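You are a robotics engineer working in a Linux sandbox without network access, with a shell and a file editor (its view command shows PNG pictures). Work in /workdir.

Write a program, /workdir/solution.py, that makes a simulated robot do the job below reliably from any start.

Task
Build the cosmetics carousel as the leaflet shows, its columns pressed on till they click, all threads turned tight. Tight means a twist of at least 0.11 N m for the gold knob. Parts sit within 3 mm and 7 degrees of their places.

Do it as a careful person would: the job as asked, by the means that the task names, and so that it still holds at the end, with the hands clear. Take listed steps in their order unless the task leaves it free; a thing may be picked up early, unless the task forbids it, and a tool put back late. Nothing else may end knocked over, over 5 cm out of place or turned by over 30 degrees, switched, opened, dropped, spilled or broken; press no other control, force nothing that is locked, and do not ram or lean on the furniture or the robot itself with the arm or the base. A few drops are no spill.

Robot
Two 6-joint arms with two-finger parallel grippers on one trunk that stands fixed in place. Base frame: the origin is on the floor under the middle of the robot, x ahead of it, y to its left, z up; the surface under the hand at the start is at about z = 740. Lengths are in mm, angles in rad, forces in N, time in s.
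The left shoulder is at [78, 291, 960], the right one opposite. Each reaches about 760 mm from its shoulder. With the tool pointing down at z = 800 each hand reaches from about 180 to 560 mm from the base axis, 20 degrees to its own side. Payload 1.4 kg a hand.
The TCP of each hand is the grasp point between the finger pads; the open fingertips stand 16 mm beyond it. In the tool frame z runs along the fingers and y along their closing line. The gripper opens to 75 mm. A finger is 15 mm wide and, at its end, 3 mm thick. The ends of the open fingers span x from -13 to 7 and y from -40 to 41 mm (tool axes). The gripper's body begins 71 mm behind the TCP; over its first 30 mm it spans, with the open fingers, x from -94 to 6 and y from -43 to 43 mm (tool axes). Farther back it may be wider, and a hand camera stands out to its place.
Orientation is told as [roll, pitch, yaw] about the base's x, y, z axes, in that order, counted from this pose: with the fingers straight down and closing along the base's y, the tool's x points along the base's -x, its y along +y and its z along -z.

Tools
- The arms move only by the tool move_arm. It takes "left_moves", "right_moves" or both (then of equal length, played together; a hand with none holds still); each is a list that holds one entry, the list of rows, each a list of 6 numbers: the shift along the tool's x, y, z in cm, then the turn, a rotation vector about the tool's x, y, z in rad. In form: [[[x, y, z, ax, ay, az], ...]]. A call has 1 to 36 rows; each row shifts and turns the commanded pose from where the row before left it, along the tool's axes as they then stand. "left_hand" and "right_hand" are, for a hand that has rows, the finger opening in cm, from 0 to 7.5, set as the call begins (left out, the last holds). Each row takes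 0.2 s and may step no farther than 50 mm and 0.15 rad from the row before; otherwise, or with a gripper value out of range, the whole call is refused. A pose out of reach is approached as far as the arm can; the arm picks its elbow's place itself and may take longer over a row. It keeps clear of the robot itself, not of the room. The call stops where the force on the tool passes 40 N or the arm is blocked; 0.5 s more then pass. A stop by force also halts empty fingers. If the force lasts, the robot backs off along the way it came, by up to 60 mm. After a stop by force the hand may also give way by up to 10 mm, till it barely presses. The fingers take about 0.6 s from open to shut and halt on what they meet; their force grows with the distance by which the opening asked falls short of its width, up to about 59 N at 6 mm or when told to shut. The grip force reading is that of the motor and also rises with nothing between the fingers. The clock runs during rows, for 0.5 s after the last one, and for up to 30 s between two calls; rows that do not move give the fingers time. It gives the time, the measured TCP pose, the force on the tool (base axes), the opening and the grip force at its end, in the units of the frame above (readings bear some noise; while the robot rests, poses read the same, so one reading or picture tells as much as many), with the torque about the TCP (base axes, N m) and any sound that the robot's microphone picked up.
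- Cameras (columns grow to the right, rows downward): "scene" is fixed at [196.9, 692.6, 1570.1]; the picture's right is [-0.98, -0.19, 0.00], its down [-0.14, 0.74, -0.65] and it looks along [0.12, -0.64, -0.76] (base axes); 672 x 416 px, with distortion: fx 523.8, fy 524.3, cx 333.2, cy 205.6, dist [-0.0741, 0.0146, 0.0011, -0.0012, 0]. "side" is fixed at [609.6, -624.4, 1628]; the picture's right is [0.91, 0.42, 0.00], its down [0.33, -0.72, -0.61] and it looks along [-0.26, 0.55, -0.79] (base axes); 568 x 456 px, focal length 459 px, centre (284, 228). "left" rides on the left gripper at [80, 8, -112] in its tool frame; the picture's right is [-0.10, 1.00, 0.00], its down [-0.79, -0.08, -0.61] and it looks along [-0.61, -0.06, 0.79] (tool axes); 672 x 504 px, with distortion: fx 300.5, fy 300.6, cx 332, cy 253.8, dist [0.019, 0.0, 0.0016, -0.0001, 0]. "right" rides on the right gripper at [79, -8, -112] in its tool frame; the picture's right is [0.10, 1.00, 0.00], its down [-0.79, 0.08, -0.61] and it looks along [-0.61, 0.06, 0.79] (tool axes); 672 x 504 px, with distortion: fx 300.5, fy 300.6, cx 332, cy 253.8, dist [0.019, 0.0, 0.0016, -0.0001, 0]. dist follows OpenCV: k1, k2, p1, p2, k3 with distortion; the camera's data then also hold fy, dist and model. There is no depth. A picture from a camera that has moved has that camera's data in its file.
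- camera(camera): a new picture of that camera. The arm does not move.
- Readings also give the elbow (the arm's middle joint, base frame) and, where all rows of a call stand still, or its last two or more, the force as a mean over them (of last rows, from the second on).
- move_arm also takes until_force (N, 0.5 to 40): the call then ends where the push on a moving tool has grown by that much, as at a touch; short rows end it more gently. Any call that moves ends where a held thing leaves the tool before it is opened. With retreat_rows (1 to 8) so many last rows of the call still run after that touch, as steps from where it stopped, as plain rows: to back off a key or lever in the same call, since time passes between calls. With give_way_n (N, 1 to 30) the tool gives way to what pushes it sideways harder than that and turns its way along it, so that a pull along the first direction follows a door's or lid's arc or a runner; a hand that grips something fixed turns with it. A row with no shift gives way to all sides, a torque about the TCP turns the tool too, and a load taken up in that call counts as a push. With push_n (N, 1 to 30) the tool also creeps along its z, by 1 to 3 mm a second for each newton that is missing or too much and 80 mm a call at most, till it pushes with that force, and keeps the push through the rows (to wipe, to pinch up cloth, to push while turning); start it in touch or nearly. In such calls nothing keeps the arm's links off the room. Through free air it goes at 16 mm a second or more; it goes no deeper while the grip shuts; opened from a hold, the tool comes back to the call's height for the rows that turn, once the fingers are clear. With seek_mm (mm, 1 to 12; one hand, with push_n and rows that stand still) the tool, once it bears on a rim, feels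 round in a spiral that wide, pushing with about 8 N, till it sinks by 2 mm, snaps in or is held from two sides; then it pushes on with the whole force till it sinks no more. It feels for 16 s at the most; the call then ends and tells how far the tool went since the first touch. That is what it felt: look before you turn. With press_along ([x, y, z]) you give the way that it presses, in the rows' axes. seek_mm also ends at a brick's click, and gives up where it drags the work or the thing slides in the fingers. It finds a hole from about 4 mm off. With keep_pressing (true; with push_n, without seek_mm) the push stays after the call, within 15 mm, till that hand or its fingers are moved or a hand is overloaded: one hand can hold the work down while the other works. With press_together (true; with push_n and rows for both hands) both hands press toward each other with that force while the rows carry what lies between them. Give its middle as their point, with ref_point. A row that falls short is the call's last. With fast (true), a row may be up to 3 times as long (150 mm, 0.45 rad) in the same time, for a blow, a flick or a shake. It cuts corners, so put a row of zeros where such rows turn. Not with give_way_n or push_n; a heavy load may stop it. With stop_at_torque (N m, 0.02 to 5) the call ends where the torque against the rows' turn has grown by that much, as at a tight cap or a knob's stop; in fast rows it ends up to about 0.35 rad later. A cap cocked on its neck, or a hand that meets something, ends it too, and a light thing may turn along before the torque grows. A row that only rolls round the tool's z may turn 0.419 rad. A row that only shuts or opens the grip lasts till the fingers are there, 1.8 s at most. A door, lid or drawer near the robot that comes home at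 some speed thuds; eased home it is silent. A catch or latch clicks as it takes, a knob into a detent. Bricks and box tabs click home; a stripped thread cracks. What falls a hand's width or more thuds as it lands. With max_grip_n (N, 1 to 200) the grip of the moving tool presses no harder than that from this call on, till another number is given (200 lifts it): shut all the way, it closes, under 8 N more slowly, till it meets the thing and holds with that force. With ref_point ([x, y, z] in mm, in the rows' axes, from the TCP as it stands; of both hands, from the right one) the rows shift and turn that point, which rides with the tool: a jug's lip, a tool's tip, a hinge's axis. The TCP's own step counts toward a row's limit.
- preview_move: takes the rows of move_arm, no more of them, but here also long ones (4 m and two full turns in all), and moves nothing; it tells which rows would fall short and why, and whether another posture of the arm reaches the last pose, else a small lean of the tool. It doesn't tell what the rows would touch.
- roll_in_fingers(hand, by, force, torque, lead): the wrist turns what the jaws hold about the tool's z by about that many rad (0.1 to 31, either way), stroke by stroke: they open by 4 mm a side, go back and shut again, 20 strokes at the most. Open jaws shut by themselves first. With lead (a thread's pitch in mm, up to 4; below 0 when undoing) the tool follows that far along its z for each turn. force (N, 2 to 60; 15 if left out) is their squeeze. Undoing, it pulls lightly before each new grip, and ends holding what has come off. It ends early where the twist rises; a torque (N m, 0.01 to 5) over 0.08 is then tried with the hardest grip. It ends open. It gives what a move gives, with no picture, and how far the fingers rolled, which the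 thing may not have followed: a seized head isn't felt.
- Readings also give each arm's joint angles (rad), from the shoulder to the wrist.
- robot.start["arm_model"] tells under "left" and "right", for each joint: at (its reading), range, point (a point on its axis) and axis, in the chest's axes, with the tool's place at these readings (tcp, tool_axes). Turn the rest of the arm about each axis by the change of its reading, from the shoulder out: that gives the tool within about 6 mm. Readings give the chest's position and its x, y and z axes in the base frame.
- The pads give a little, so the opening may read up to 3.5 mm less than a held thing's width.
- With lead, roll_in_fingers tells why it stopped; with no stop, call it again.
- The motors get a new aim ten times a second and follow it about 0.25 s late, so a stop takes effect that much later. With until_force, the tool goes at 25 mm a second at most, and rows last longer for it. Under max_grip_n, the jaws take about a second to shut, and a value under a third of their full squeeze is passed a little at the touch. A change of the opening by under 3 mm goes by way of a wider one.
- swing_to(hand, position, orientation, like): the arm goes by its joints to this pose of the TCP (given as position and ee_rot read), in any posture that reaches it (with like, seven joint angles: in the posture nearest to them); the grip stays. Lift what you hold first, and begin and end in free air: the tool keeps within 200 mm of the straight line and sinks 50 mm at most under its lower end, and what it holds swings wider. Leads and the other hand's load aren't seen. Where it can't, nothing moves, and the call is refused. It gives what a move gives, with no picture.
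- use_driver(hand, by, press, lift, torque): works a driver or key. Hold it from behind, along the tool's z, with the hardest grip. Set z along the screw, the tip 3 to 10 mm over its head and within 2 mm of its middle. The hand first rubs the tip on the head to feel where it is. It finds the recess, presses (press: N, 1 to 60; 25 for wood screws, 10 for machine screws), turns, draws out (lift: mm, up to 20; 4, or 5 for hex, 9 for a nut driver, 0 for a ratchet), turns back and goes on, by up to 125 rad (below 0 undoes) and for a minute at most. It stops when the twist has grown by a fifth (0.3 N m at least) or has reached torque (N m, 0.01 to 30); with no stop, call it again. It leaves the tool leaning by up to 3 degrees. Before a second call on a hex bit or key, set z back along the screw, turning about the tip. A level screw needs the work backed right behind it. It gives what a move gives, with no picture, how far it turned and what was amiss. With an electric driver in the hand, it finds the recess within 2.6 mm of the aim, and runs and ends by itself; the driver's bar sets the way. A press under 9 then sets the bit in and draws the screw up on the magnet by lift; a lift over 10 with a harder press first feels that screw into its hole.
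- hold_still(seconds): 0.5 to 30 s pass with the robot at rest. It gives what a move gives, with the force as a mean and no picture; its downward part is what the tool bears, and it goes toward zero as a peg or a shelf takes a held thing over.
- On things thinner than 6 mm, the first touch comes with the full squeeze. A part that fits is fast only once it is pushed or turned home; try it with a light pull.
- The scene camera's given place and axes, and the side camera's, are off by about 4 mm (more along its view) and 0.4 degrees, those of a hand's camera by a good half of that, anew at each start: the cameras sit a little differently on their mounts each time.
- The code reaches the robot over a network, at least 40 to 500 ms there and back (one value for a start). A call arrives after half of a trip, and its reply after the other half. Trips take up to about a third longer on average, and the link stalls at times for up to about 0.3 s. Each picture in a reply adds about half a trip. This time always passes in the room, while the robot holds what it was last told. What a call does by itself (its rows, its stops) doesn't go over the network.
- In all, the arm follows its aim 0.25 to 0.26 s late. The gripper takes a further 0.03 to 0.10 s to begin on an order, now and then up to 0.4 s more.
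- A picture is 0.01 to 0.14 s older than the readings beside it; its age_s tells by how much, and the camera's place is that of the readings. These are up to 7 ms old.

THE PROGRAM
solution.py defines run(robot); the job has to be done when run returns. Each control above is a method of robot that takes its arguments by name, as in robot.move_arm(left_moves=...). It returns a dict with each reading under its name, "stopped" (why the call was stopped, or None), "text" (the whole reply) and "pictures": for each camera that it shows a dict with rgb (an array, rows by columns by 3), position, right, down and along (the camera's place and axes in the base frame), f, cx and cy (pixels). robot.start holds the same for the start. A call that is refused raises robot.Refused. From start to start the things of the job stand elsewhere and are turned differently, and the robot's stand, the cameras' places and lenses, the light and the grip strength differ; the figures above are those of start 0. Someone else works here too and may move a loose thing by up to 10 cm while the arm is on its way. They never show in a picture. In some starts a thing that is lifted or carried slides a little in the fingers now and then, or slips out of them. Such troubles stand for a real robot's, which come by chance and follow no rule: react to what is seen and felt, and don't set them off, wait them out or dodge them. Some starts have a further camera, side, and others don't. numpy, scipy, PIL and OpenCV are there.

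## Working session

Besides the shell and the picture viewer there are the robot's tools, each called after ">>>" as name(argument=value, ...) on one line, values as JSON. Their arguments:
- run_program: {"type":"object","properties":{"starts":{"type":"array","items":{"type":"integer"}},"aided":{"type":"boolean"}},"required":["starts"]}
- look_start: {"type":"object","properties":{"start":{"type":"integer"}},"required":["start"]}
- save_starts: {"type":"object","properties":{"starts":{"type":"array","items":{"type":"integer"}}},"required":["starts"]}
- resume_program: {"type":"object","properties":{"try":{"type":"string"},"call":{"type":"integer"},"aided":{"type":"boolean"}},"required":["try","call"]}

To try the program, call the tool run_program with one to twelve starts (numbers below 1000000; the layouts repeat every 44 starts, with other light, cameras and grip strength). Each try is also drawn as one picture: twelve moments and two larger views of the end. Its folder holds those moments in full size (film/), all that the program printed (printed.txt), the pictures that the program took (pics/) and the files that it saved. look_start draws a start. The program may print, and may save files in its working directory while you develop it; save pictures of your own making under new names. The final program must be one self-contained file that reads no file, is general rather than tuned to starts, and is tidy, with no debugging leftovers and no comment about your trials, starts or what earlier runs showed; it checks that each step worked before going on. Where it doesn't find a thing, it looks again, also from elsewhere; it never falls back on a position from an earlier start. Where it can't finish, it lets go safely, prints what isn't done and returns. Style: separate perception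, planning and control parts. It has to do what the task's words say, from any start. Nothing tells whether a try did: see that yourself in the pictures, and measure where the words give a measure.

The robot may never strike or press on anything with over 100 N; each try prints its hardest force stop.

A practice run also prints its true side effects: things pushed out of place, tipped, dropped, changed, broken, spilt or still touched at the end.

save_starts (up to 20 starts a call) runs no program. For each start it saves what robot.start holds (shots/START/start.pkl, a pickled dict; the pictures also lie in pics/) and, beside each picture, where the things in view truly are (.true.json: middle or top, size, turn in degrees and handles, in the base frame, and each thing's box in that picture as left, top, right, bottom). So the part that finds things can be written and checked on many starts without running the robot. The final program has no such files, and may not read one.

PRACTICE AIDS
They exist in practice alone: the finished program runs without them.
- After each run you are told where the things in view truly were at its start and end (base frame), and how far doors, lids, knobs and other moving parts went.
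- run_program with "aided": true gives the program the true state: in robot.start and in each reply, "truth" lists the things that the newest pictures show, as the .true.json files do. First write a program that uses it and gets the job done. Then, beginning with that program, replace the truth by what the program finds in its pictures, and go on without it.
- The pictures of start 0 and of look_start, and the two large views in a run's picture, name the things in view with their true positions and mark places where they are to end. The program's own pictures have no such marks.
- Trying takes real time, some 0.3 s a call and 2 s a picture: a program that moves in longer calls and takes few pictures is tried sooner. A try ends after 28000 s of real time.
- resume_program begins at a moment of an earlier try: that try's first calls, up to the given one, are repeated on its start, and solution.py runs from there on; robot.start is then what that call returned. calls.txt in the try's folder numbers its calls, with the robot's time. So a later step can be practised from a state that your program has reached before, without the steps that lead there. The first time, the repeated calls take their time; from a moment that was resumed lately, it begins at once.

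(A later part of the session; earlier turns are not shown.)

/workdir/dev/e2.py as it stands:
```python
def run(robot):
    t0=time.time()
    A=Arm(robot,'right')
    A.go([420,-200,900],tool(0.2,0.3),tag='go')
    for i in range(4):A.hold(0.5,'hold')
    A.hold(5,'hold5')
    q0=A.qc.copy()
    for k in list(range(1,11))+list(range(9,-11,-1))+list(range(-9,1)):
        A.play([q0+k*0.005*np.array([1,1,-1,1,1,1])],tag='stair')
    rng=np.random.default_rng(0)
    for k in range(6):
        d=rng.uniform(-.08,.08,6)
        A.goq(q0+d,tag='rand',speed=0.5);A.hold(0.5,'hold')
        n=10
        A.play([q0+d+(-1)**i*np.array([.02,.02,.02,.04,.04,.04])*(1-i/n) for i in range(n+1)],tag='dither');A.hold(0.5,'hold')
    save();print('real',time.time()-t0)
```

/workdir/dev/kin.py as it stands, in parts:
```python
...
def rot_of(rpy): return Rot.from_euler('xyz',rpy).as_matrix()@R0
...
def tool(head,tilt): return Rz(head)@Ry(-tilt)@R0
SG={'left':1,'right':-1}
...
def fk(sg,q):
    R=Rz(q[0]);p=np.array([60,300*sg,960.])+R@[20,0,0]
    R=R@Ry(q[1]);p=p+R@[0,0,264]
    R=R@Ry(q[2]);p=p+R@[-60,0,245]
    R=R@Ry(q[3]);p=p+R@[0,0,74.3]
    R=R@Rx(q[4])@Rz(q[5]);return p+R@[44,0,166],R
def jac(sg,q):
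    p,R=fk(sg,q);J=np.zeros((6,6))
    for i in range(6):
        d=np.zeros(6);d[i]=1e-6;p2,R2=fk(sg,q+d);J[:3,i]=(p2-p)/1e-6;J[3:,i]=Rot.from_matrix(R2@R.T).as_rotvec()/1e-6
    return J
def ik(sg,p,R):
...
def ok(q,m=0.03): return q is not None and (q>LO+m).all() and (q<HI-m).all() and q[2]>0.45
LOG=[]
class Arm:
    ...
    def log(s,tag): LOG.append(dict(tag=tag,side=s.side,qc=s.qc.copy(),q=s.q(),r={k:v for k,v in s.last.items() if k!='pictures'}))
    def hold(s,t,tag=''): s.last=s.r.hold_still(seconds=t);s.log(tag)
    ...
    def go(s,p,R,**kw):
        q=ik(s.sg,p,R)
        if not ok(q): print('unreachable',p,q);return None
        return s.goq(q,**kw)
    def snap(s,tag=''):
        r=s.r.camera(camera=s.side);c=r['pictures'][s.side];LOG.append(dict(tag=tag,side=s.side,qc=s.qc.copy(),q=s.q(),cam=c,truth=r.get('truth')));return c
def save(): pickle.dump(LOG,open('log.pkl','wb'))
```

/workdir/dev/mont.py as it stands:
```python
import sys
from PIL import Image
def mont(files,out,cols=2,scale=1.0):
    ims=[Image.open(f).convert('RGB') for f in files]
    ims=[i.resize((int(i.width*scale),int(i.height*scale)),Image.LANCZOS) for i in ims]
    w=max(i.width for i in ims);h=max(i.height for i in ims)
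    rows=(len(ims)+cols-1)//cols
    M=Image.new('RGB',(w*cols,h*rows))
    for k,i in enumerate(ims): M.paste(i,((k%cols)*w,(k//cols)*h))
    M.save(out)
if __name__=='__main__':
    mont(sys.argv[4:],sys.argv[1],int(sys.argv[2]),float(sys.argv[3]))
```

>>> run_program(starts=[0,1])

```text
start 0: the program crashed; ended at 49 s after 49 calls; force stops 0; side effects: none; picture: runs/007_start0/film.png
truly, at the start (base frame, mm): carousel foot middle [373.0, -19.0, 766.0], turned -88.0 degrees; glide ring middle [326.0, -228.0, 752.0], turned 176.0 degrees; large round tray middle [435.0, 228.0, 764.0], turned -88.0 degrees; medium round tray middle [498.0, -298.0, 764.0], turned 8.0 degrees; small round tray middle [214.0, 256.0, 764.0], turned -154.0 degrees; brush plate middle [319.0, -360.0, 763.0], turned -78.0 degrees; tall divider middle [238.0, 143.0, 781.0], turned 2.0 degrees; tall divider middle [239.0, 109.0, 781.0], turned 2.0 degrees; tall divider middle [240.0, 75.0, 781.0], turned 2.0 degrees; tall divider middle [241.0, 41.0, 781.0], turned 2.0 degrees; low divider middle [244.0, -67.0, 769.0], turned 2.0 degrees; low divider middle [245.0, -101.0, 769.0], turned 2.0 degrees; low divider middle [246.0, -135.0, 769.0], turned 2.0 degrees; low divider middle [247.0, -169.0, 769.0], turned 2.0 degrees; long bamboo column middle [508.0, -127.0, 787.0], turned -1.0 degrees; short bamboo column middle [339.0, -132.0, 772.0], turned -34.0 degrees
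truly, at the end (base frame, mm): carousel foot middle [373.0, -19.0, 766.0], turned -88.0 degrees; glide ring middle [326.0, -228.0, 752.0], turned 176.0 degrees; large round tray middle [435.0, 228.0, 764.0], turned -88.0 degrees; medium round tray middle [498.0, -298.0, 764.0], turned 8.0 degrees; small round tray middle [214.0, 256.0, 764.0], turned -154.0 degrees; brush plate middle [319.0, -360.0, 763.0], turned -78.0 degrees; tall divider middle [238.0, 143.0, 781.0], turned 2.0 degrees; tall divider middle [239.0, 109.0, 781.0], turned 2.0 degrees; tall divider middle [240.0, 75.0, 781.0], turned 2.0 degrees; tall divider middle [241.0, 41.0, 781.0], turned 2.0 degrees; low divider middle [244.0, -67.0, 769.0], turned 2.0 degrees; low divider middle [245.0, -101.0, 769.0], turned 2.0 degrees; low divider middle [246.0, -135.0, 769.0], turned 2.0 degrees; low divider middle [247.0, -169.0, 769.0], turned 2.0 degrees; long bamboo column middle [508.0, -127.0, 787.0], turned -1.0 degrees; short bamboo column middle [339.0, -132.0, 772.0], turned -34.0 degrees
Traceback (most recent call last):
  File "solution.py", line 77, in run
    A.play([q0+d+(-1)**i*np.array([.02,.02,.02,.04,.04,.04])*(1-i/n) for i in range(n+1)],tag='dither');A.hold(0.5,'hold')
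    ~~~~~~^^^^^^^^^^^^^^^^^^^^^^^^^^^^^^^^^^^^^^^^^^^^^^^^^^^^^^^^^^^^^^^^^^^^^^^^^^^^^^^^^^^^^^^^^^^^^
  File "solution.py", line 49, in play
    s.last=s.r.move_arm(**a,**kw)
           ~~~~~~~~~~~~^^^^^^^^^^
Refused: row 2 steps farther than a row can; nothing moved

start 1: the program crashed; ended at 54 s after 49 calls; force stops 0; side effects: none; picture: runs/007_start1/film.png
truly, at the start (base frame, mm): carousel foot middle [415.0, 4.0, 766.0], turned -89.0 degrees; glide ring middle [383.0, -152.0, 752.0], turned -89.0 degrees; large round tray middle [526.0, 291.0, 764.0], turned -90.0 degrees; medium round tray middle [492.0, -296.0, 764.0], turned -102.0 degrees; small round tray middle [305.0, 325.0, 764.0], turned 59.0 degrees; brush plate middle [279.0, -283.0, 763.0], turned -33.0 degrees; tall divider middle [282.0, 168.0, 781.0], turned 1.0 degrees; tall divider middle [283.0, 134.0, 781.0], turned 1.0 degrees; tall divider middle [283.0, 100.0, 781.0], turned 1.0 degrees; tall divider middle [284.0, 66.0, 781.0], turned 1.0 degrees; low divider middle [286.0, -42.0, 769.0], turned 1.0 degrees; low divider middle [287.0, -76.0, 769.0], turned 1.0 degrees; low divider middle [287.0, -110.0, 769.0], turned 1.0 degrees; low divider middle [288.0, -144.0, 769.0], turned 1.0 degrees; long bamboo column middle [569.0, -50.0, 787.0], turned 174.0 degrees; short bamboo column middle [502.0, -103.0, 772.0], turned -67.0 degrees
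truly, at the end (base frame, mm): carousel foot middle [415.0, 4.0, 766.0], turned -89.0 degrees; glide ring middle [383.0, -152.0, 752.0], turned -89.0 degrees; large round tray middle [526.0, 291.0, 764.0], turned -90.0 degrees; medium round tray middle [492.0, -296.0, 764.0], turned -102.0 degrees; small round tray middle [305.0, 325.0, 764.0], turned 59.0 degrees; brush plate middle [279.0, -283.0, 763.0], turned -33.0 degrees; tall divider middle [282.0, 168.0, 781.0], turned 1.0 degrees; tall divider middle [283.0, 134.0, 781.0], turned 1.0 degrees; tall divider middle [283.0, 100.0, 781.0], turned 1.0 degrees; tall divider middle [284.0, 66.0, 781.0], turned 1.0 degrees; low divider middle [286.0, -42.0, 769.0], turned 1.0 degrees; low divider middle [287.0, -76.0, 769.0], turned 1.0 degrees; low divider middle [287.0, -110.0, 769.0], turned 1.0 degrees; low divider middle [288.0, -144.0, 769.0], turned 1.0 degrees; long bamboo column middle [569.0, -50.0, 787.0], turned 174.0 degrees; short bamboo column middle [502.0, -103.0, 772.0], turned -67.0 degrees
Traceback (most recent call last):
  File "solution.py", line 77, in run
    A.play([q0+d+(-1)**i*np.array([.02,.02,.02,.04,.04,.04])*(1-i/n) for i in range(n+1)],tag='dither');A.hold(0.5,'hold')
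    ~~~~~~^^^^^^^^^^^^^^^^^^^^^^^^^^^^^^^^^^^^^^^^^^^^^^^^^^^^^^^^^^^^^^^^^^^^^^^^^^^^^^^^^^^^^^^^^^^^^
  File "solution.py", line 49, in play
    s.last=s.r.move_arm(**a,**kw)
           ~~~~~~~~~~~~^^^^^^^^^^
Refused: row 2 steps farther than a row can; nothing moved
```

```bash
cd /workdir; ls runs; python3 -c "
import sys;sys.path.insert(0,'dev')
from kin import *
import glob
L=pickle.load(open(sorted(glob.glob('runs/*start0/log.pkl'))[-1],'rb'))
q0=L[0]['qc']
for e in L:
    r=e['r'];q=ik(-1,r['right_position'],rot_of(r['right_ee_rot']))
    print(e['tag'],r['clock'],np.round((e['qc']-q0)[0]*1000).astype(int),np.round((e['q']-e['qc'])*1000).astype(int),np.round(jac(-1,q).T@np.r_[np.array(r['right_ft_force'])/1000,r['right_wrist_torque']],2))
"
```

```text
004_start0
005_start0
006_start0
007_start0
007_start1Traceback (most recent call last):
  File "<string>", line 5, in <module>
    L=pickle.load(open(sorted(glob.glob('runs/*start0/log.pkl'))[-1],'rb'))
                       ~~~~~~~~~~~~~~~~~~~~~~~~~~~~~~~~~~~~~~~~~^^^^
IndexError: list index out of range
```

```bash
cd /workdir && cat > dev/wrap.py <<'E'

_run=run
def run(robot):
    import traceback
    t0=time.time()
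    try:_run(robot)
    except Exception: traceback.print_exc()
    save();print('real',round(time.time()-t0))
E
sed -i 's/np.array(\[.02,.02,.02,.04,.04,.04\])/np.array([.02,.02,-.02,.04,.03,.03])/; s/    save();print.*//' dev/e2.py; cat dev/kin.py dev/e2.py dev/wrap.py > solution.py
```

```text
(no output)
```

>>> run_program(starts=[0,1], aided=true)

```text
start 0: the program ran to its end; ended at 89 s after 70 calls; force stops 0; side effects: none; picture: runs/008_start0/film.png
truly, at the start (base frame, mm): carousel foot middle [373.0, -19.0, 766.0], turned -88.0 degrees; glide ring middle [326.0, -228.0, 752.0], turned 176.0 degrees; large round tray middle [435.0, 228.0, 764.0], turned -88.0 degrees; medium round tray middle [498.0, -298.0, 764.0], turned 8.0 degrees; small round tray middle [214.0, 256.0, 764.0], turned -154.0 degrees; brush plate middle [319.0, -360.0, 763.0], turned -78.0 degrees; tall divider middle [238.0, 143.0, 781.0], turned 2.0 degrees; tall divider middle [239.0, 109.0, 781.0], turned 2.0 degrees; tall divider middle [240.0, 75.0, 781.0], turned 2.0 degrees; tall divider middle [241.0, 41.0, 781.0], turned 2.0 degrees; low divider middle [244.0, -67.0, 769.0], turned 2.0 degrees; low divider middle [245.0, -101.0, 769.0], turned 2.0 degrees; low divider middle [246.0, -135.0, 769.0], turned 2.0 degrees; low divider middle [247.0, -169.0, 769.0], turned 2.0 degrees; long bamboo column middle [508.0, -127.0, 787.0], turned -1.0 degrees; short bamboo column middle [339.0, -132.0, 772.0], turned -34.0 degrees
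truly, at the end (base frame, mm): carousel foot middle [373.0, -19.0, 766.0], turned -88.0 degrees; glide ring middle [326.0, -228.0, 752.0], turned 176.0 degrees; large round tray middle [435.0, 228.0, 764.0], turned -88.0 degrees; medium round tray middle [498.0, -298.0, 764.0], turned 8.0 degrees; small round tray middle [214.0, 256.0, 764.0], turned -154.0 degrees; brush plate middle [319.0, -360.0, 763.0], turned -78.0 degrees; tall divider middle [238.0, 143.0, 781.0], turned 2.0 degrees; tall divider middle [239.0, 109.0, 781.0], turned 2.0 degrees; tall divider middle [240.0, 75.0, 781.0], turned 2.0 degrees; tall divider middle [241.0, 41.0, 781.0], turned 2.0 degrees; low divider middle [244.0, -67.0, 769.0], turned 2.0 degrees; low divider middle [245.0, -101.0, 769.0], turned 2.0 degrees; low divider middle [246.0, -135.0, 769.0], turned 2.0 degrees; low divider middle [247.0, -169.0, 769.0], turned 2.0 degrees; long bamboo column middle [508.0, -127.0, 787.0], turned -1.0 degrees; short bamboo column middle [339.0, -132.0, 772.0], turned -34.0 degrees
real 98

start 1: the program ran to its end; ended at 95 s after 70 calls; force stops 0; side effects: none; picture: runs/008_start1/film.png
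truly, at the start (base frame, mm): carousel foot middle [415.0, 4.0, 766.0], turned -89.0 degrees; glide ring middle [383.0, -152.0, 752.0], turned -89.0 degrees; large round tray middle [526.0, 291.0, 764.0], turned -90.0 degrees; medium round tray middle [492.0, -296.0, 764.0], turned -102.0 degrees; small round tray middle [305.0, 325.0, 764.0], turned 59.0 degrees; brush plate middle [279.0, -283.0, 763.0], turned -33.0 degrees; tall divider middle [282.0, 168.0, 781.0], turned 1.0 degrees; tall divider middle [283.0, 134.0, 781.0], turned 1.0 degrees; tall divider middle [283.0, 100.0, 781.0], turned 1.0 degrees; tall divider middle [284.0, 66.0, 781.0], turned 1.0 degrees; low divider middle [286.0, -42.0, 769.0], turned 1.0 degrees; low divider middle [287.0, -76.0, 769.0], turned 1.0 degrees; low divider middle [287.0, -110.0, 769.0], turned 1.0 degrees; low divider middle [288.0, -144.0, 769.0], turned 1.0 degrees; long bamboo column middle [569.0, -50.0, 787.0], turned 174.0 degrees; short bamboo column middle [502.0, -103.0, 772.0], turned -67.0 degrees
truly, at the end (base frame, mm): carousel foot middle [415.0, 4.0, 766.0], turned -89.0 degrees; glide ring middle [383.0, -152.0, 752.0], turned -89.0 degrees; large round tray middle [526.0, 291.0, 764.0], turned -90.0 degrees; medium round tray middle [492.0, -296.0, 764.0], turned -102.0 degrees; small round tray middle [305.0, 325.0, 764.0], turned 59.0 degrees; brush plate middle [279.0, -283.0, 763.0], turned -33.0 degrees; tall divider middle [282.0, 168.0, 781.0], turned 1.0 degrees; tall divider middle [283.0, 134.0, 781.0], turned 1.0 degrees; tall divider middle [283.0, 100.0, 781.0], turned 1.0 degrees; tall divider middle [284.0, 66.0, 781.0], turned 1.0 degrees; low divider middle [286.0, -42.0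, 769.0], turned 1.0 degrees; low divider middle [287.0, -76.0, 769.0], turned 1.0 degrees; low divider middle [287.0, -110.0, 769.0], turned 1.0 degrees; low divider middle [288.0, -144.0, 769.0], turned 1.0 degrees; long bamboo column middle [569.0, -50.0, 787.0], turned 174.0 degrees; short bamboo column middle [502.0, -103.0, 772.0], turned -67.0 degrees
real 100
```

```bash
cd /workdir; ls runs; python3 -c "
import sys;sys.path.insert(0,'dev')
from kin import *
import glob
L=pickle.load(open(sorted(glob.glob('runs/*start0/log.pkl'))[-1],'rb'))
L2=pickle.load(open(sorted(glob.glob('runs/*start1/log.pkl'))[-1],'rb'))
q0=L[0]['qc']
for e,e2 in zip(L,L2):
    r=e['r'];q=ik(-1,r['right_position'],rot_of(r['right_ee_rot']))
    print(e['tag'],r['clock'],np.round((e['qc']-q0)[0]*1000).astype(int),np.round((e['q']-e['qc'])*1000).astype(int),np.round(jac(-1,q).T@np.r_[np.array(r['right_ft_force'])/1000,r['right_wrist_torque']],2),np.round((e2['q']-e2['qc'])*1000).astype(int))
"
```

```text
004_start0
005_start0
006_start0
007_start0
007_start1
008_start0
008_start1
go 4.0 0 [ -3 -19  19  16  -5 -11] [-0.04  0.5   1.38  0.95  0.02 -0.06] [ -7 -16   3  21 -12 -11]
hold 5.1 0 [ -3 -19  19  16  -5 -11] [-0.13  0.36  1.29  0.96  0.07 -0.12] [ -7 -16   3  16 -12 -11]
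hold 6.2 0 [ -3 -19  19  14  -5 -11] [ 0.41  0.67  1.34  0.84 -0.17  0.  ] [ -7 -14   3  16 -11 -11]
hold 7.3 0 [ -3 -18  19  14  -5 -11] [-0.    0.46  1.03  0.69 -0.01 -0.01] [ -5 -14   3  16 -11 -11]
hold 8.4 0 [ -3 -18  17  14  -5 -11] [-0.03  0.59  1.23  0.76  0.05 -0.09] [ -5 -14   3  16 -11 -11]
hold5 14.0 0 [ -3 -18  15  14  -5 -11] [-0.15  0.34  1.02  0.73  0.04 -0.04] [ -5 -14   3  14 -11 -11]
stair 14.9 5 [ -3 -17  19   9  -9 -13] [-0.06  0.6   1.21  0.75 -0.   -0.05] [ -8 -19   7  11 -16 -13]
stair 15.7 10 [ -6 -22  24   4 -12 -14] [ 0.03  0.45  1.05  0.68 -0.04 -0.06] [-11 -24  12   6 -19 -14]
stair 16.5 15 [ -8 -20  25  -1 -15 -18] [ 0.06  0.69  1.56  0.97 -0.05 -0.08] [ -9 -19  17   1 -15 -14]
stair 17.3 20 [ -8 -25  30  -6 -19 -17] [-0.18  0.42  1.06  0.7   0.05 -0.04] [ -8 -24  22  -4 -19 -14]
stair 18.1 25 [ -4 -25  28 -11 -10  -8] [-0.16  0.74  1.37  0.77  0.08 -0.13] [ -4 -22  18  -9 -15 -10]
stair 18.9 30 [ -9 -23  25 -16 -13 -10] [-0.02  0.26  1.12  0.83  0.   -0.08] [ -9 -25  23 -14 -16 -12]
stair 19.7 35 [ -5 -19  21 -17 -11 -10] [-0.16  0.47  1.31  0.86  0.09 -0.1 ] [ -7 -21  21 -15 -14 -10]
stair 20.5 40 [ -7 -23  26 -20 -12 -11] [-0.49  0.55  1.38  0.89  0.19 -0.09] [ -7 -24  26 -19 -18 -11]
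stair 21.3 45 [ -5 -21  26 -20  -9 -11] [-0.24  0.32  1.43  1.07  0.09 -0.06] [ -5 -21  20 -17 -14  -9]
stair 22.1 50 [ -8 -22  25 -20 -14 -14] [ 0.35  0.74  1.43  0.78 -0.21  0.  ] [ -4 -17  15 -13 -14  -9]
stair 23.0 45 [ -3 -15  17 -13  -9  -8] [-0.06  0.52  1.55  1.07 -0.03 -0.07] [  1 -12   8  -6  -7  -2]
stair 23.8 40 [  0 -10  12  -8  -4  -3] [-0.1   0.68  1.3   0.73  0.03 -0.04] [ 4 -7  3 -1 -4  3]
stair 24.6 35 [ 4 -5  7 -3  0  1] [-0.21  0.    0.16  0.14  0.09 -0.03] [ 5 -2 -2  4  1  6]
stair 25.4 30 [7 0 2 2 5 6] [-0.21 -0.21  0.04  0.16  0.11 -0.  ] [10  3 -5  9  6 11]
stair 26.2 25 [10  3 -3  7  8  9] [ 0.35 -0.1  -0.5  -0.37 -0.16  0.06] [  7   8 -10  14  10  14]
stair 27.0 20 [10  8 -8 12 13 14] [ 0.15 -0.23 -0.37 -0.17 -0.05  0.06] [ 10  11 -13  14  15  16]
stair 27.9 15 [ 8 13 -8 12 14 12] [ 0.26 -0.29 -0.9  -0.6  -0.14  0.09] [  8  16 -13  13  11  14]
stair 28.6 10 [  6  18 -11  11   9  14] [ 0.06 -0.39 -1.18 -0.8  -0.02  0.06] [  9  21 -18  18  14  14]
stair 29.5 5 [  9  23 -11  13  12  17] [ 0.14 -0.02 -1.05 -0.89 -0.06  0.01] [  7  26 -16  16  10  13]
stair 30.3 0 [ 12  28 -11  13  17  20] [ 0.37 -0.39 -1.31 -0.94 -0.11  0.07] [  7  31 -21  20  14  13]
stair 31.2 -5 [ 9 21 -7 16 12 18] [ 0.22 -0.41 -1.28 -0.87 -0.08  0.04] [ 11  26 -16  16  17  13]
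stair 32.0 -10 [ 12  26 -12  17  15  21] [ 0.27 -0.3  -1.   -0.69 -0.11  0.12] [  9  29 -19  19  13  11]
stair 32.8 -15 [  5  24 -10  17   8  11] [-0.01 -0.12 -1.13 -0.89 -0.03  0.06] [ 10  25 -15  19  16  11]
stair 33.6 -20 [ 10  29 -15  17  13  16] [-0.03 -0.53 -1.47 -0.96  0.01  0.06] [  8  22 -10  13  15  14]
stair 34.4 -25 [ 10  28 -13  15  16  17] [ 0.35 -0.37 -1.36 -0.95 -0.15  0.1 ] [  4  27 -15  15  11  12]
stair 35.2 -30 [  4  28 -13  15  11  15] [ 0.39  0.05 -0.99 -0.88 -0.15  0.09] [  9  21 -11  15  14  15]
stair 36.0 -35 [  7  30 -16  16  10  11] [ 0.32 -0.38 -1.23 -0.83 -0.15  0.08] [  9  26 -16  18  17  13]
stair 36.9 -40 [  9  28 -12  16  12  11] [ 0.21 -0.1  -0.92 -0.74 -0.09  0.09] [  7  24 -16  18  12  13]
stair 37.7 -45 [ 10  29 -17  18  15  13] [ 0.08 -0.4  -1.66 -1.19 -0.05  0.04] [  9  26 -16  16  13  13]
stair 38.5 -50 [ 14  27 -14  16  17  14] [ 0.23 -0.28 -1.01 -0.7  -0.08  0.02] [ 10  29 -21  19  17  14]
stair 39.3 -45 [ 9 20 -7 11 12  9] [ 0.11 -0.35 -1.36 -0.97 -0.06  0.06] [  5  24 -16  14  12   9]
stair 40.2 -40 [ 4 17 -2  6  7  6] [ 0.13  0.09 -0.39 -0.38 -0.06  0.03] [ 2 19 -9  7  7  4]
stair 41.0 -35 [ 2 10  3  1  3  1] [-0.21 -0.22 -0.55 -0.35  0.08  0.02] [ 0 14 -4  2  3 -1]
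stair 41.9 -30 [-1  7  8 -4 -2 -4] [ 0.01  0.11  0.06 -0.03 -0.01 -0.02] [-5 11  1 -3  0 -6]
stair 42.7 -25 [-6  2 13 -9 -7 -9] [ 0.04  0.16 -0.05 -0.14 -0.02 -0.01] [-10   6   6  -8  -5 -11]
stair 43.5 -20 [ -4  -3  18 -14  -8  -9] [-0.05  0.47  0.84  0.41  0.02 -0.05] [-11   1   9  -9 -10 -14]
stair 44.3 -15 [ -7  -8  23 -19 -11 -12] [-0.13  0.54  0.83  0.38  0.05 -0.08] [ -6  -4  14 -14 -13 -10]
stair 45.1 -10 [ -9 -13  25 -17 -15 -14] [ 0.23  0.77  1.38  0.73 -0.11 -0.03] [ -9  -9  12 -12 -16 -10]
stair 45.9 -5 [ -7 -18  24 -17  -9 -15] [-0.33  0.17  1.08  0.85  0.12 -0.08] [ -5 -14  17 -15 -13  -8]
stair 46.8 0 [ -8 -23  28 -20 -14 -15] [ 0.08  0.38  1.28  0.9  -0.02 -0.06] [ -8 -19  22 -19 -14 -10]
rand 48.6 22 [ -6  12  19  19 -15 -15] [-0.29  0.3   0.61  0.42  0.08 -0.09] [ -8  16  10  23 -15 -13]
hold 49.7 22 [ -4  12  19  16 -12 -11] [-0.22  0.48  0.48  0.19  0.08 -0.07] [ -8  16  10  23 -14 -11]
dither 52.5 22 [ 4 12  8  5  4  1] [-0.16  0.09 -0.27 -0.25  0.05 -0.01] [ 1 16  5  9 -3 -4]
hold 53.6 22 [ 3 12  8  5  4  1] [ 0.05  0.33  0.03 -0.13 -0.04  0.02] [ 1 16  5  9 -3 -4]
rand 56.0 17 [  8 -22 -11 -14   5  12] [-0.03 -0.13  0.1   0.16  0.03  0.03] [  2 -15 -18 -14  -4  13]
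hold 57.1 17 [  6 -20 -11 -13   5  10] [ 0.12 -0.6   0.03  0.38 -0.03  0.07] [  2 -15 -16 -13  -2  13]
dither 60.0 17 [  6 -12  -5  -2   5   7] [ 0.09 -0.13  0.15  0.25 -0.07  0.09] [  2  -6 -11   3  -1   5]
hold 61.1 17 [  6 -12  -5  -2   5   7] [ 0.11 -0.17 -0.35 -0.19 -0.05  0.08] [  2  -6 -11   3  -1   5]
rand 63.1 57 [ -8  26 -15  18  -4 -15] [-0.11 -0.45 -1.5  -1.04  0.1  -0.06] [ -6  28 -18  21  -8 -11]
hold 64.2 57 [ -8  26 -15  14  -4 -11] [-0.33 -0.2  -1.36 -1.05  0.14 -0.07] [ -6  26 -15  14  -8 -10]
dither 67.0 57 [  4  21 -11   9   1  -3] [-0.13  0.15 -0.23 -0.27  0.02 -0.03] [  1  21 -11   7  -2  -1]
hold 68.1 57 [  4  21 -11   9   1  -3] [-0.25  0.07 -0.51 -0.47  0.1  -0.03] [  1  21 -11   7  -2  -1]
rand 69.9 -32 [ 10 -17  22  13  16 -13] [-0.04  0.42  1.26  0.92  0.03 -0.07] [  6 -15  15  15  13 -13]
hold 71.0 -32 [ 10 -17  22  13  15 -13] [ 0.26  0.68  1.64  1.12 -0.08 -0.03] [  6 -15  15  15  11 -13]
dither 73.8 -32 [ 6 -8 11  5  4 -2] [ 0.11  0.6   1.14  0.73 -0.04  0.01] [  4 -12  13   5   6   0]
hold 74.9 -32 [ 6 -8 11  3  4 -2] [ 0.09  0.3   0.72  0.49 -0.01  0.04] [  4 -12  13   5   6   0]
rand 77.1 18 [ -3  -4 -12 -19   5  -4] [-0.06 -0.41 -0.65 -0.34  0.03  0.02] [ -8  -6 -14 -15   3   0]
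hold 78.2 18 [ -3  -2 -12 -19   5  -4] [-0.27 -0.53 -0.88 -0.48  0.17 -0.03] [ -7  -6 -14 -15   3   0]
dither 81.0 18 [  2  -2 -10   0   3   0] [-0.11 -0.24 -0.55 -0.32  0.06 -0.  ] [ 2 -6 -9  2  3  3]
hold 82.1 18 [  2  -2 -10   0   3   0] [-0.18 -0.52 -0.79 -0.34  0.12 -0.03] [ 2 -6 -9  2  3  3]
rand 84.1 30 [-2 -3 18 13 11 20] [-0.2   0.19  0.66  0.54  0.13 -0.03] [-5 -7 14 18 11 13]
hold 85.2 30 [-2 -3 18 13 11 19] [0.05 0.47 1.12 0.75 0.   0.03] [-4 -5 12 18 11 13]
dither 88.1 30 [ 3 -3  4  7  8 10] [ 0.03  0.01  0.19  0.16 -0.02  0.02] [ 0 -5  5  6  6  3]
hold 89.2 30 [ 3 -3  4  7  8 10] [-0.15  0.1   0.6   0.5   0.06 -0.  ] [ 0 -5  5  6  6  3]
```

```bash
cd /workdir && cat > dev/e3.py <<'E'
def run(robot):
    T={}
    for t in robot.start['truth']: T.setdefault(t['name'],[]).append(t)
    arms={s:Arm(robot,s) for s in SG}
    rng=np.random.default_rng(int(T['carousel foot'][0]['centre'][0]))
    def park(A): A.go([250,420*A.sg,980],tool(0.5*A.sg,0.))
    for A in arms.values(): park(A)
    for c in ('scene','side'):
        r=robot.camera(camera=c);LOG.append(dict(tag='fixed',side=c,cam=r['pictures'][c],truth=r['truth']))
    for side,names in (('left',['small round tray','large round tray','tall divider','carousel foot','long bamboo column']),('right',['brush plate','medium round tray','glide ring','low divider','short bamboo column','carousel foot'])):
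        A=arms[side]
        for n in names:
            t=T[n][len(T[n])//2];c=np.array(t['centre']);c[2]=max(t['foot_top_z'][1]+30,850)
            az=np.arctan2(c[1]-300*A.sg,c[0]-60)
            for k,t0 in enumerate((0,0.55)):
                head=az+rng.uniform(-1,1)*(0.9 if k==0 else 0.4)
                for tilt in np.arange(t0,0.9,0.1):
                    R=tool(head,tilt);p=c+[0,0,25*k]
                    d=R@np.array([-0.4,0,1.]);p=p+d*[1,1,0]/d[2]*(p[2]-760)*0.5
                    if ok(ik(A.sg,p,R)):
                        pp,RR=fk(A.sg,A.qc)
                        A.go(p,R,pad=0) if 0 else A.go(p,R)
                        A.hold(0.5);A.snap(n);break
        park(A)
E
cat dev/kin.py dev/e3.py dev/wrap.py > solution.py
```

```text
(no output)
```

>>> run_program(starts=[0,13,17,21,24,19], aided=true)

```text
start 0: the program ran to its end; ended at 158 s after 73 calls; force stops 0; side effects: none; picture: runs/009_start0/film.png
truly, at the start (base frame, mm): carousel foot middle [373.0, -19.0, 766.0], turned -88.0 degrees; glide ring middle [326.0, -228.0, 752.0], turned 176.0 degrees; large round tray middle [435.0, 228.0, 764.0], turned -88.0 degrees; medium round tray middle [498.0, -298.0, 764.0], turned 8.0 degrees; small round tray middle [214.0, 256.0, 764.0], turned -154.0 degrees; brush plate middle [319.0, -360.0, 763.0], turned -78.0 degrees; tall divider middle [238.0, 143.0, 781.0], turned 2.0 degrees; tall divider middle [239.0, 109.0, 781.0], turned 2.0 degrees; tall divider middle [240.0, 75.0, 781.0], turned 2.0 degrees; tall divider middle [241.0, 41.0, 781.0], turned 2.0 degrees; low divider middle [244.0, -67.0, 769.0], turned 2.0 degrees; low divider middle [245.0, -101.0, 769.0], turned 2.0 degrees; low divider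 middle [246.0, -135.0, 769.0], turned 2.0 degrees; low divider middle [247.0, -169.0, 769.0], turned 2.0 degrees; long bamboo column middle [508.0, -127.0, 787.0], turned -1.0 degrees; short bamboo column middle [339.0, -132.0, 772.0], turned -34.0 degrees
truly, at the end (base frame, mm): carousel foot middle [373.0, -19.0, 766.0], turned -88.0 degrees; glide ring middle [326.0, -229.0, 752.0], turned 176.0 degrees; large round tray middle [436.0, 168.0, 764.0], turned -57.0 degrees; medium round tray middle [497.0, -298.0, 764.0], turned 8.0 degrees; small round tray middle [214.0, 256.0, 764.0], turned -154.0 degrees; brush plate middle [319.0, -360.0, 763.0], turned -78.0 degrees; tall divider middle [238.0, 143.0, 781.0], turned 2.0 degrees; tall divider middle [239.0, 109.0, 781.0], turned 2.0 degrees; tall divider middle [240.0, 75.0, 781.0], turned 2.0 degrees; tall divider middle [241.0, 41.0, 781.0], turned 2.0 degrees; low divider middle [244.0, -67.0, 769.0], turned 2.0 degrees; low divider middle [245.0, -101.0, 769.0], turned 2.0 degrees; low divider middle [246.0, -135.0, 769.0], turned 2.0 degrees; low divider middle [247.0, -169.0, 769.0], turned 2.0 degrees; long bamboo column middle [508.0, -127.0, 787.0], turned -1.0 degrees; short bamboo column middle [339.0, -132.0, 772.0], turned -34.0 degrees
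real 247

start 13: the program ran to its end; ended at 185 s after 75 calls; force stops 0; side effects: none; picture: runs/009_start13/film.png
truly, at the start (base frame, mm): carousel foot middle [465.0, -130.0, 766.0], turned -90.0 degrees; glide ring middle [533.0, -263.0, 752.0], turned 144.0 degrees; large round tray middle [556.0, 159.0, 764.0], turned 93.0 degrees; medium round tray middle [535.0, -422.0, 764.0], turned -80.0 degrees; small round tray middle [367.0, 180.0, 764.0], turned 23.0 degrees; brush plate middle [329.0, -412.0, 763.0], turned 123.0 degrees; tall divider middle [335.0, 36.0, 781.0], turned 0.0 degrees; tall divider middle [335.0, 2.0, 781.0], turned 0.0 degrees; tall divider middle [335.0, -32.0, 781.0], turned 0.0 degrees; tall divider middle [335.0, -66.0, 781.0], turned 0.0 degrees; low divider middle [335.0, -174.0, 769.0], turned 0.0 degrees; low divider middle [335.0, -208.0, 769.0], turned 0.0 degrees; low divider middle [335.0, -242.0, 769.0], turned 0.0 degrees; low divider middle [335.0, -276.0, 769.0], turned 0.0 degrees; long bamboo column middle [509.0, -4.0, 787.0], turned -117.0 degrees; short bamboo column middle [425.0, -23.0, 772.0], turned 137.0 degrees
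truly, at the end (base frame, mm): carousel foot middle [465.0, -130.0, 766.0], turned -90.0 degrees; glide ring middle [533.0, -263.0, 752.0], turned 144.0 degrees; large round tray middle [556.0, 159.0, 764.0], turned 93.0 degrees; medium round tray middle [535.0, -422.0, 764.0], turned -80.0 degrees; small round tray middle [367.0, 180.0, 764.0], turned 23.0 degrees; brush plate middle [329.0, -412.0, 763.0], turned 123.0 degrees; tall divider middle [335.0, 36.0, 781.0], turned 0.0 degrees; tall divider middle [335.0, 2.0, 781.0], turned 0.0 degrees; tall divider middle [335.0, -32.0, 781.0], turned 0.0 degrees; tall divider middle [335.0, -66.0, 781.0], turned 0.0 degrees; low divider middle [335.0, -174.0, 769.0], turned 0.0 degrees; low divider middle [335.0, -208.0, 769.0], turned 0.0 degrees; low divider middle [335.0, -242.0, 769.0], turned 0.0 degrees; low divider middle [335.0, -276.0, 769.0], turned 0.0 degrees; long bamboo column middle [509.0, -4.0, 787.0], turned -117.0 degrees; short bamboo column middle [425.0, -23.0, 772.0], turned 137.0 degrees
real 228

start 17: the program ran to its end; ended at 162 s after 73 calls; force stops 0; side effects: none; picture: runs/009_start17/film.png
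truly, at the start (base frame, mm): carousel foot middle [565.0, -30.0, 766.0], turned -90.0 degrees; glide ring middle [530.0, -185.0, 752.0], turned -90.0 degrees; large round tray middle [655.0, 268.0, 764.0], turned -7.0 degrees; medium round tray middle [672.0, -332.0, 764.0], turned -144.0 degrees; small round tray middle [448.0, 289.0, 764.0], turned 134.0 degrees; brush plate middle [432.0, -303.0, 763.0], turned -168.0 degrees; tall divider middle [435.0, 136.0, 781.0], turned 0.0 degrees; tall divider middle [435.0, 102.0, 781.0], turned 0.0 degrees; tall divider middle [435.0, 68.0, 781.0], turned 0.0 degrees; tall divider middle [435.0, 34.0, 781.0], turned 0.0 degrees; low divider middle [435.0, -74.0, 769.0], turned 0.0 degrees; low divider middle [435.0, -108.0, 769.0], turned 0.0 degrees; low divider middle [435.0, -142.0, 769.0], turned 0.0 degrees; low divider middle [435.0, -176.0, 769.0], turned 0.0 degrees; long bamboo column middle [611.0, 130.0, 787.0], turned 3.0 degrees; short bamboo column middle [539.0, 124.0, 772.0], turned 106.0 degrees
truly, at the end (base frame, mm): carousel foot middle [565.0, -30.0, 766.0], turned -90.0 degrees; glide ring middle [530.0, -185.0, 752.0], turned -90.0 degrees; large round tray middle [655.0, 268.0, 764.0], turned -7.0 degrees; medium round tray middle [672.0, -332.0, 764.0], turned -144.0 degrees; small round tray middle [448.0, 289.0, 764.0], turned 134.0 degrees; brush plate middle [432.0, -303.0, 763.0], turned -168.0 degrees; tall divider middle [435.0, 136.0, 781.0], turned 0.0 degrees; tall divider middle [435.0, 102.0, 781.0], turned 0.0 degrees; tall divider middle [435.0, 68.0, 781.0], turned 0.0 degrees; tall divider middle [435.0, 34.0, 781.0], turned 0.0 degrees; low divider middle [435.0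, -74.0, 769.0], turned 0.0 degrees; low divider middle [435.0, -108.0, 769.0], turned 0.0 degrees; low divider middle [435.0, -142.0, 769.0], turned 0.0 degrees; low divider middle [435.0, -176.0, 769.0], turned 0.0 degrees; long bamboo column middle [611.0, 130.0, 787.0], turned 3.0 degrees; short bamboo column middle [539.0, 124.0, 772.0], turned 106.0 degrees
real 204

start 21: the program ran to its end; ended at 159 s after 75 calls; force stops 0; side effects: org foot is still touched; picture: runs/009_start21/film.png
truly, at the start (base frame, mm): carousel foot middle [495.0, -19.0, 766.0], turned -95.0 degrees; glide ring middle [488.0, -147.0, 752.0], turned -89.0 degrees; large round tray middle [482.0, 297.0, 764.0], turned -12.0 degrees; medium round tray middle [479.0, -327.0, 764.0], turned -127.0 degrees; small round tray middle [270.0, 249.0, 764.0], turned -14.0 degrees; brush plate middle [270.0, -364.0, 763.0], turned 170.0 degrees; tall divider middle [285.0, 136.0, 781.0], turned 0.0 degrees; tall divider middle [285.0, 102.0, 781.0], turned 0.0 degrees; tall divider middle [285.0, 68.0, 781.0], turned 0.0 degrees; tall divider middle [285.0, 34.0, 781.0], turned 0.0 degrees; low divider middle [285.0, -74.0, 769.0], turned 0.0 degrees; low divider middle [285.0, -108.0, 769.0], turned 0.0 degrees; low divider middle [285.0, -142.0, 769.0], turned 0.0 degrees; low divider middle [285.0, -176.0, 769.0], turned 0.0 degrees; long bamboo column middle [616.0, -51.0, 779.0], turned 161.0 degrees; short bamboo column middle [621.0, -254.0, 751.0], turned -19.0 degrees
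truly, at the end (base frame, mm): carousel foot middle [495.0, -19.0, 766.0], turned -95.0 degrees; glide ring middle [488.0, -147.0, 752.0], turned -89.0 degrees; large round tray middle [481.0, 297.0, 764.0], turned -12.0 degrees; medium round tray middle [479.0, -327.0, 764.0], turned -127.0 degrees; small round tray middle [270.0, 249.0, 764.0], turned -14.0 degrees; brush plate middle [270.0, -364.0, 763.0], turned 170.0 degrees; tall divider middle [279.0, 127.0, 781.0], turned -3.0 degrees; tall divider middle [276.0, 90.0, 781.0], turned -3.0 degrees; tall divider middle [275.0, 56.0, 781.0], turned -3.0 degrees; tall divider middle [275.0, 26.0, 781.0], turned -2.0 degrees; low divider middle [285.0, -74.0, 769.0], turned 0.0 degrees; low divider middle [285.0, -108.0, 769.0], turned 0.0 degrees; low divider middle [285.0, -142.0, 769.0], turned 0.0 degrees; low divider middle [285.0, -176.0, 769.0], turned 0.0 degrees; long bamboo column middle [616.0, -51.0, 779.0], turned 161.0 degrees; short bamboo column middle [621.0, -254.0, 751.0], turned -19.0 degrees
real 265

start 24: the program ran to its end; ended at 172 s after 76 calls; force stops 0; side effects: none; picture: runs/009_start24/film.png
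truly, at the start (base frame, mm): carousel foot middle [520.0, 17.0, 766.0], turned -90.0 degrees; glide ring middle [371.0, -207.0, 752.0], turned 143.0 degrees; large round tray middle [595.0, 328.0, 764.0], turned -27.0 degrees; medium round tray middle [644.0, -276.0, 764.0], turned 2.0 degrees; small round tray middle [382.0, 342.0, 764.0], turned -1.0 degrees; brush plate middle [486.0, -250.0, 763.0], turned 12.0 degrees; tall divider middle [389.0, 182.0, 781.0], turned 0.0 degrees; tall divider middle [389.0, 148.0, 781.0], turned 0.0 degrees; tall divider middle [389.0, 114.0, 781.0], turned 0.0 degrees; tall divider middle [390.0, 80.0, 781.0], turned 0.0 degrees; low divider middle [390.0, -28.0, 769.0], turned 0.0 degrees; low divider middle [390.0, -62.0, 769.0], turned 0.0 degrees; low divider middle [391.0, -96.0, 769.0], turned 0.0 degrees; low divider middle [391.0, -130.0, 769.0], turned 0.0 degrees; long bamboo column middle [642.0, -164.0, 787.0], turned -80.0 degrees; short bamboo column middle [606.0, -118.0, 772.0], turned 27.0 degrees
truly, at the end (base frame, mm): carousel foot middle [520.0, 17.0, 766.0], turned -90.0 degrees; glide ring middle [371.0, -207.0, 752.0], turned 143.0 degrees; large round tray middle [595.0, 328.0, 764.0], turned -27.0 degrees; medium round tray middle [644.0, -276.0, 764.0], turned 2.0 degrees; small round tray middle [382.0, 342.0, 764.0], turned -1.0 degrees; brush plate middle [486.0, -250.0, 763.0], turned 12.0 degrees; tall divider middle [389.0, 182.0, 781.0], turned 0.0 degrees; tall divider middle [389.0, 148.0, 781.0], turned 0.0 degrees; tall divider middle [389.0, 114.0, 781.0], turned 0.0 degrees; tall divider middle [390.0, 80.0, 781.0], turned 0.0 degrees; low divider middle [390.0, -28.0, 769.0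], turned 0.0 degrees; low divider middle [390.0, -62.0, 769.0], turned 0.0 degrees; low divider middle [391.0, -96.0, 769.0], turned 0.0 degrees; low divider middle [391.0, -130.0, 769.0], turned 0.0 degrees; long bamboo column middle [642.0, -164.0, 787.0], turned -80.0 degrees; short bamboo column middle [606.0, -118.0, 772.0], turned 27.0 degrees
real 212

start 19: the program ran to its end; ended at 156 s after 74 calls; force stops 2, the hardest at 46 N; side effects: org board is still touched; picture: runs/009_start19/film.png
truly, at the start (base frame, mm): carousel foot middle [410.0, -58.0, 766.0], turned 92.0 degrees; glide ring middle [536.0, -81.0, 752.0], turned -54.0 degrees; large round tray middle [456.0, 250.0, 764.0], turned 165.0 degrees; medium round tray middle [477.0, -302.0, 764.0], turned 23.0 degrees; small round tray middle [254.0, 288.0, 764.0], turned -2.0 degrees; brush plate middle [258.0, -271.0, 763.0], turned 169.0 degrees; tall divider middle [243.0, 143.0, 781.0], turned 2.0 degrees; tall divider middle [244.0, 109.0, 781.0], turned 2.0 degrees; tall divider middle [245.0, 75.0, 781.0], turned 2.0 degrees; tall divider middle [246.0, 41.0, 781.0], turned 2.0 degrees; low divider middle [250.0, -67.0, 769.0], turned 2.0 degrees; low divider middle [251.0, -101.0, 769.0], turned 2.0 degrees; low divider middle [252.0, -135.0, 769.0], turned 2.0 degrees; low divider middle [253.0, -169.0, 769.0], turned 2.0 degrees; long bamboo column middle [315.0, -96.0, 787.0], turned 3.0 degrees; short bamboo column middle [248.0, -9.0, 772.0], turned 40.0 degrees
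truly, at the end (base frame, mm): carousel foot middle [411.0, -59.0, 766.0], turned 91.0 degrees; glide ring middle [536.0, -80.0, 752.0], turned -54.0 degrees; large round tray middle [380.0, 197.0, 764.0], turned 173.0 degrees; medium round tray middle [462.0, -326.0, 764.0], turned 17.0 degrees; small round tray middle [254.0, 288.0, 764.0], turned -2.0 degrees; brush plate middle [258.0, -271.0, 763.0], turned 169.0 degrees; tall divider middle [217.0, 112.0, 781.0], turned -11.0 degrees; tall divider middle [210.0, 82.0, 781.0], turned -10.0 degrees; tall divider middle [204.0, 45.0, 781.0], turned -10.0 degrees; tall divider middle [199.0, 12.0, 781.0], turned -10.0 degrees; low divider middle [250.0, -67.0, 769.0], turned 2.0 degrees; low divider middle [251.0, -101.0, 769.0], turned 2.0 degrees; low divider middle [252.0, -135.0, 769.0], turned 2.0 degrees; low divider middle [253.0, -169.0, 769.0], turned 2.0 degrees; long bamboo column middle [316.0, -147.0, 759.0], turned 1.0 degrees; short bamboo column middle [220.0, -33.0, 759.0], turned 31.0 degrees
real 467
```

```bash
cd /workdir; ls runs; python3 dev/mont.py dev/m.png 4 0.75 $(ls runs/009_start0/pics/*left.png runs/009_start0/pics/*right.png | grep -v 000_ | head -20)
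```

```text
004_start0
005_start0
006_start0
007_start0
007_start1
008_start0
008_start1
009_start0
009_start13
009_start17
009_start19
009_start21
009_start24
```

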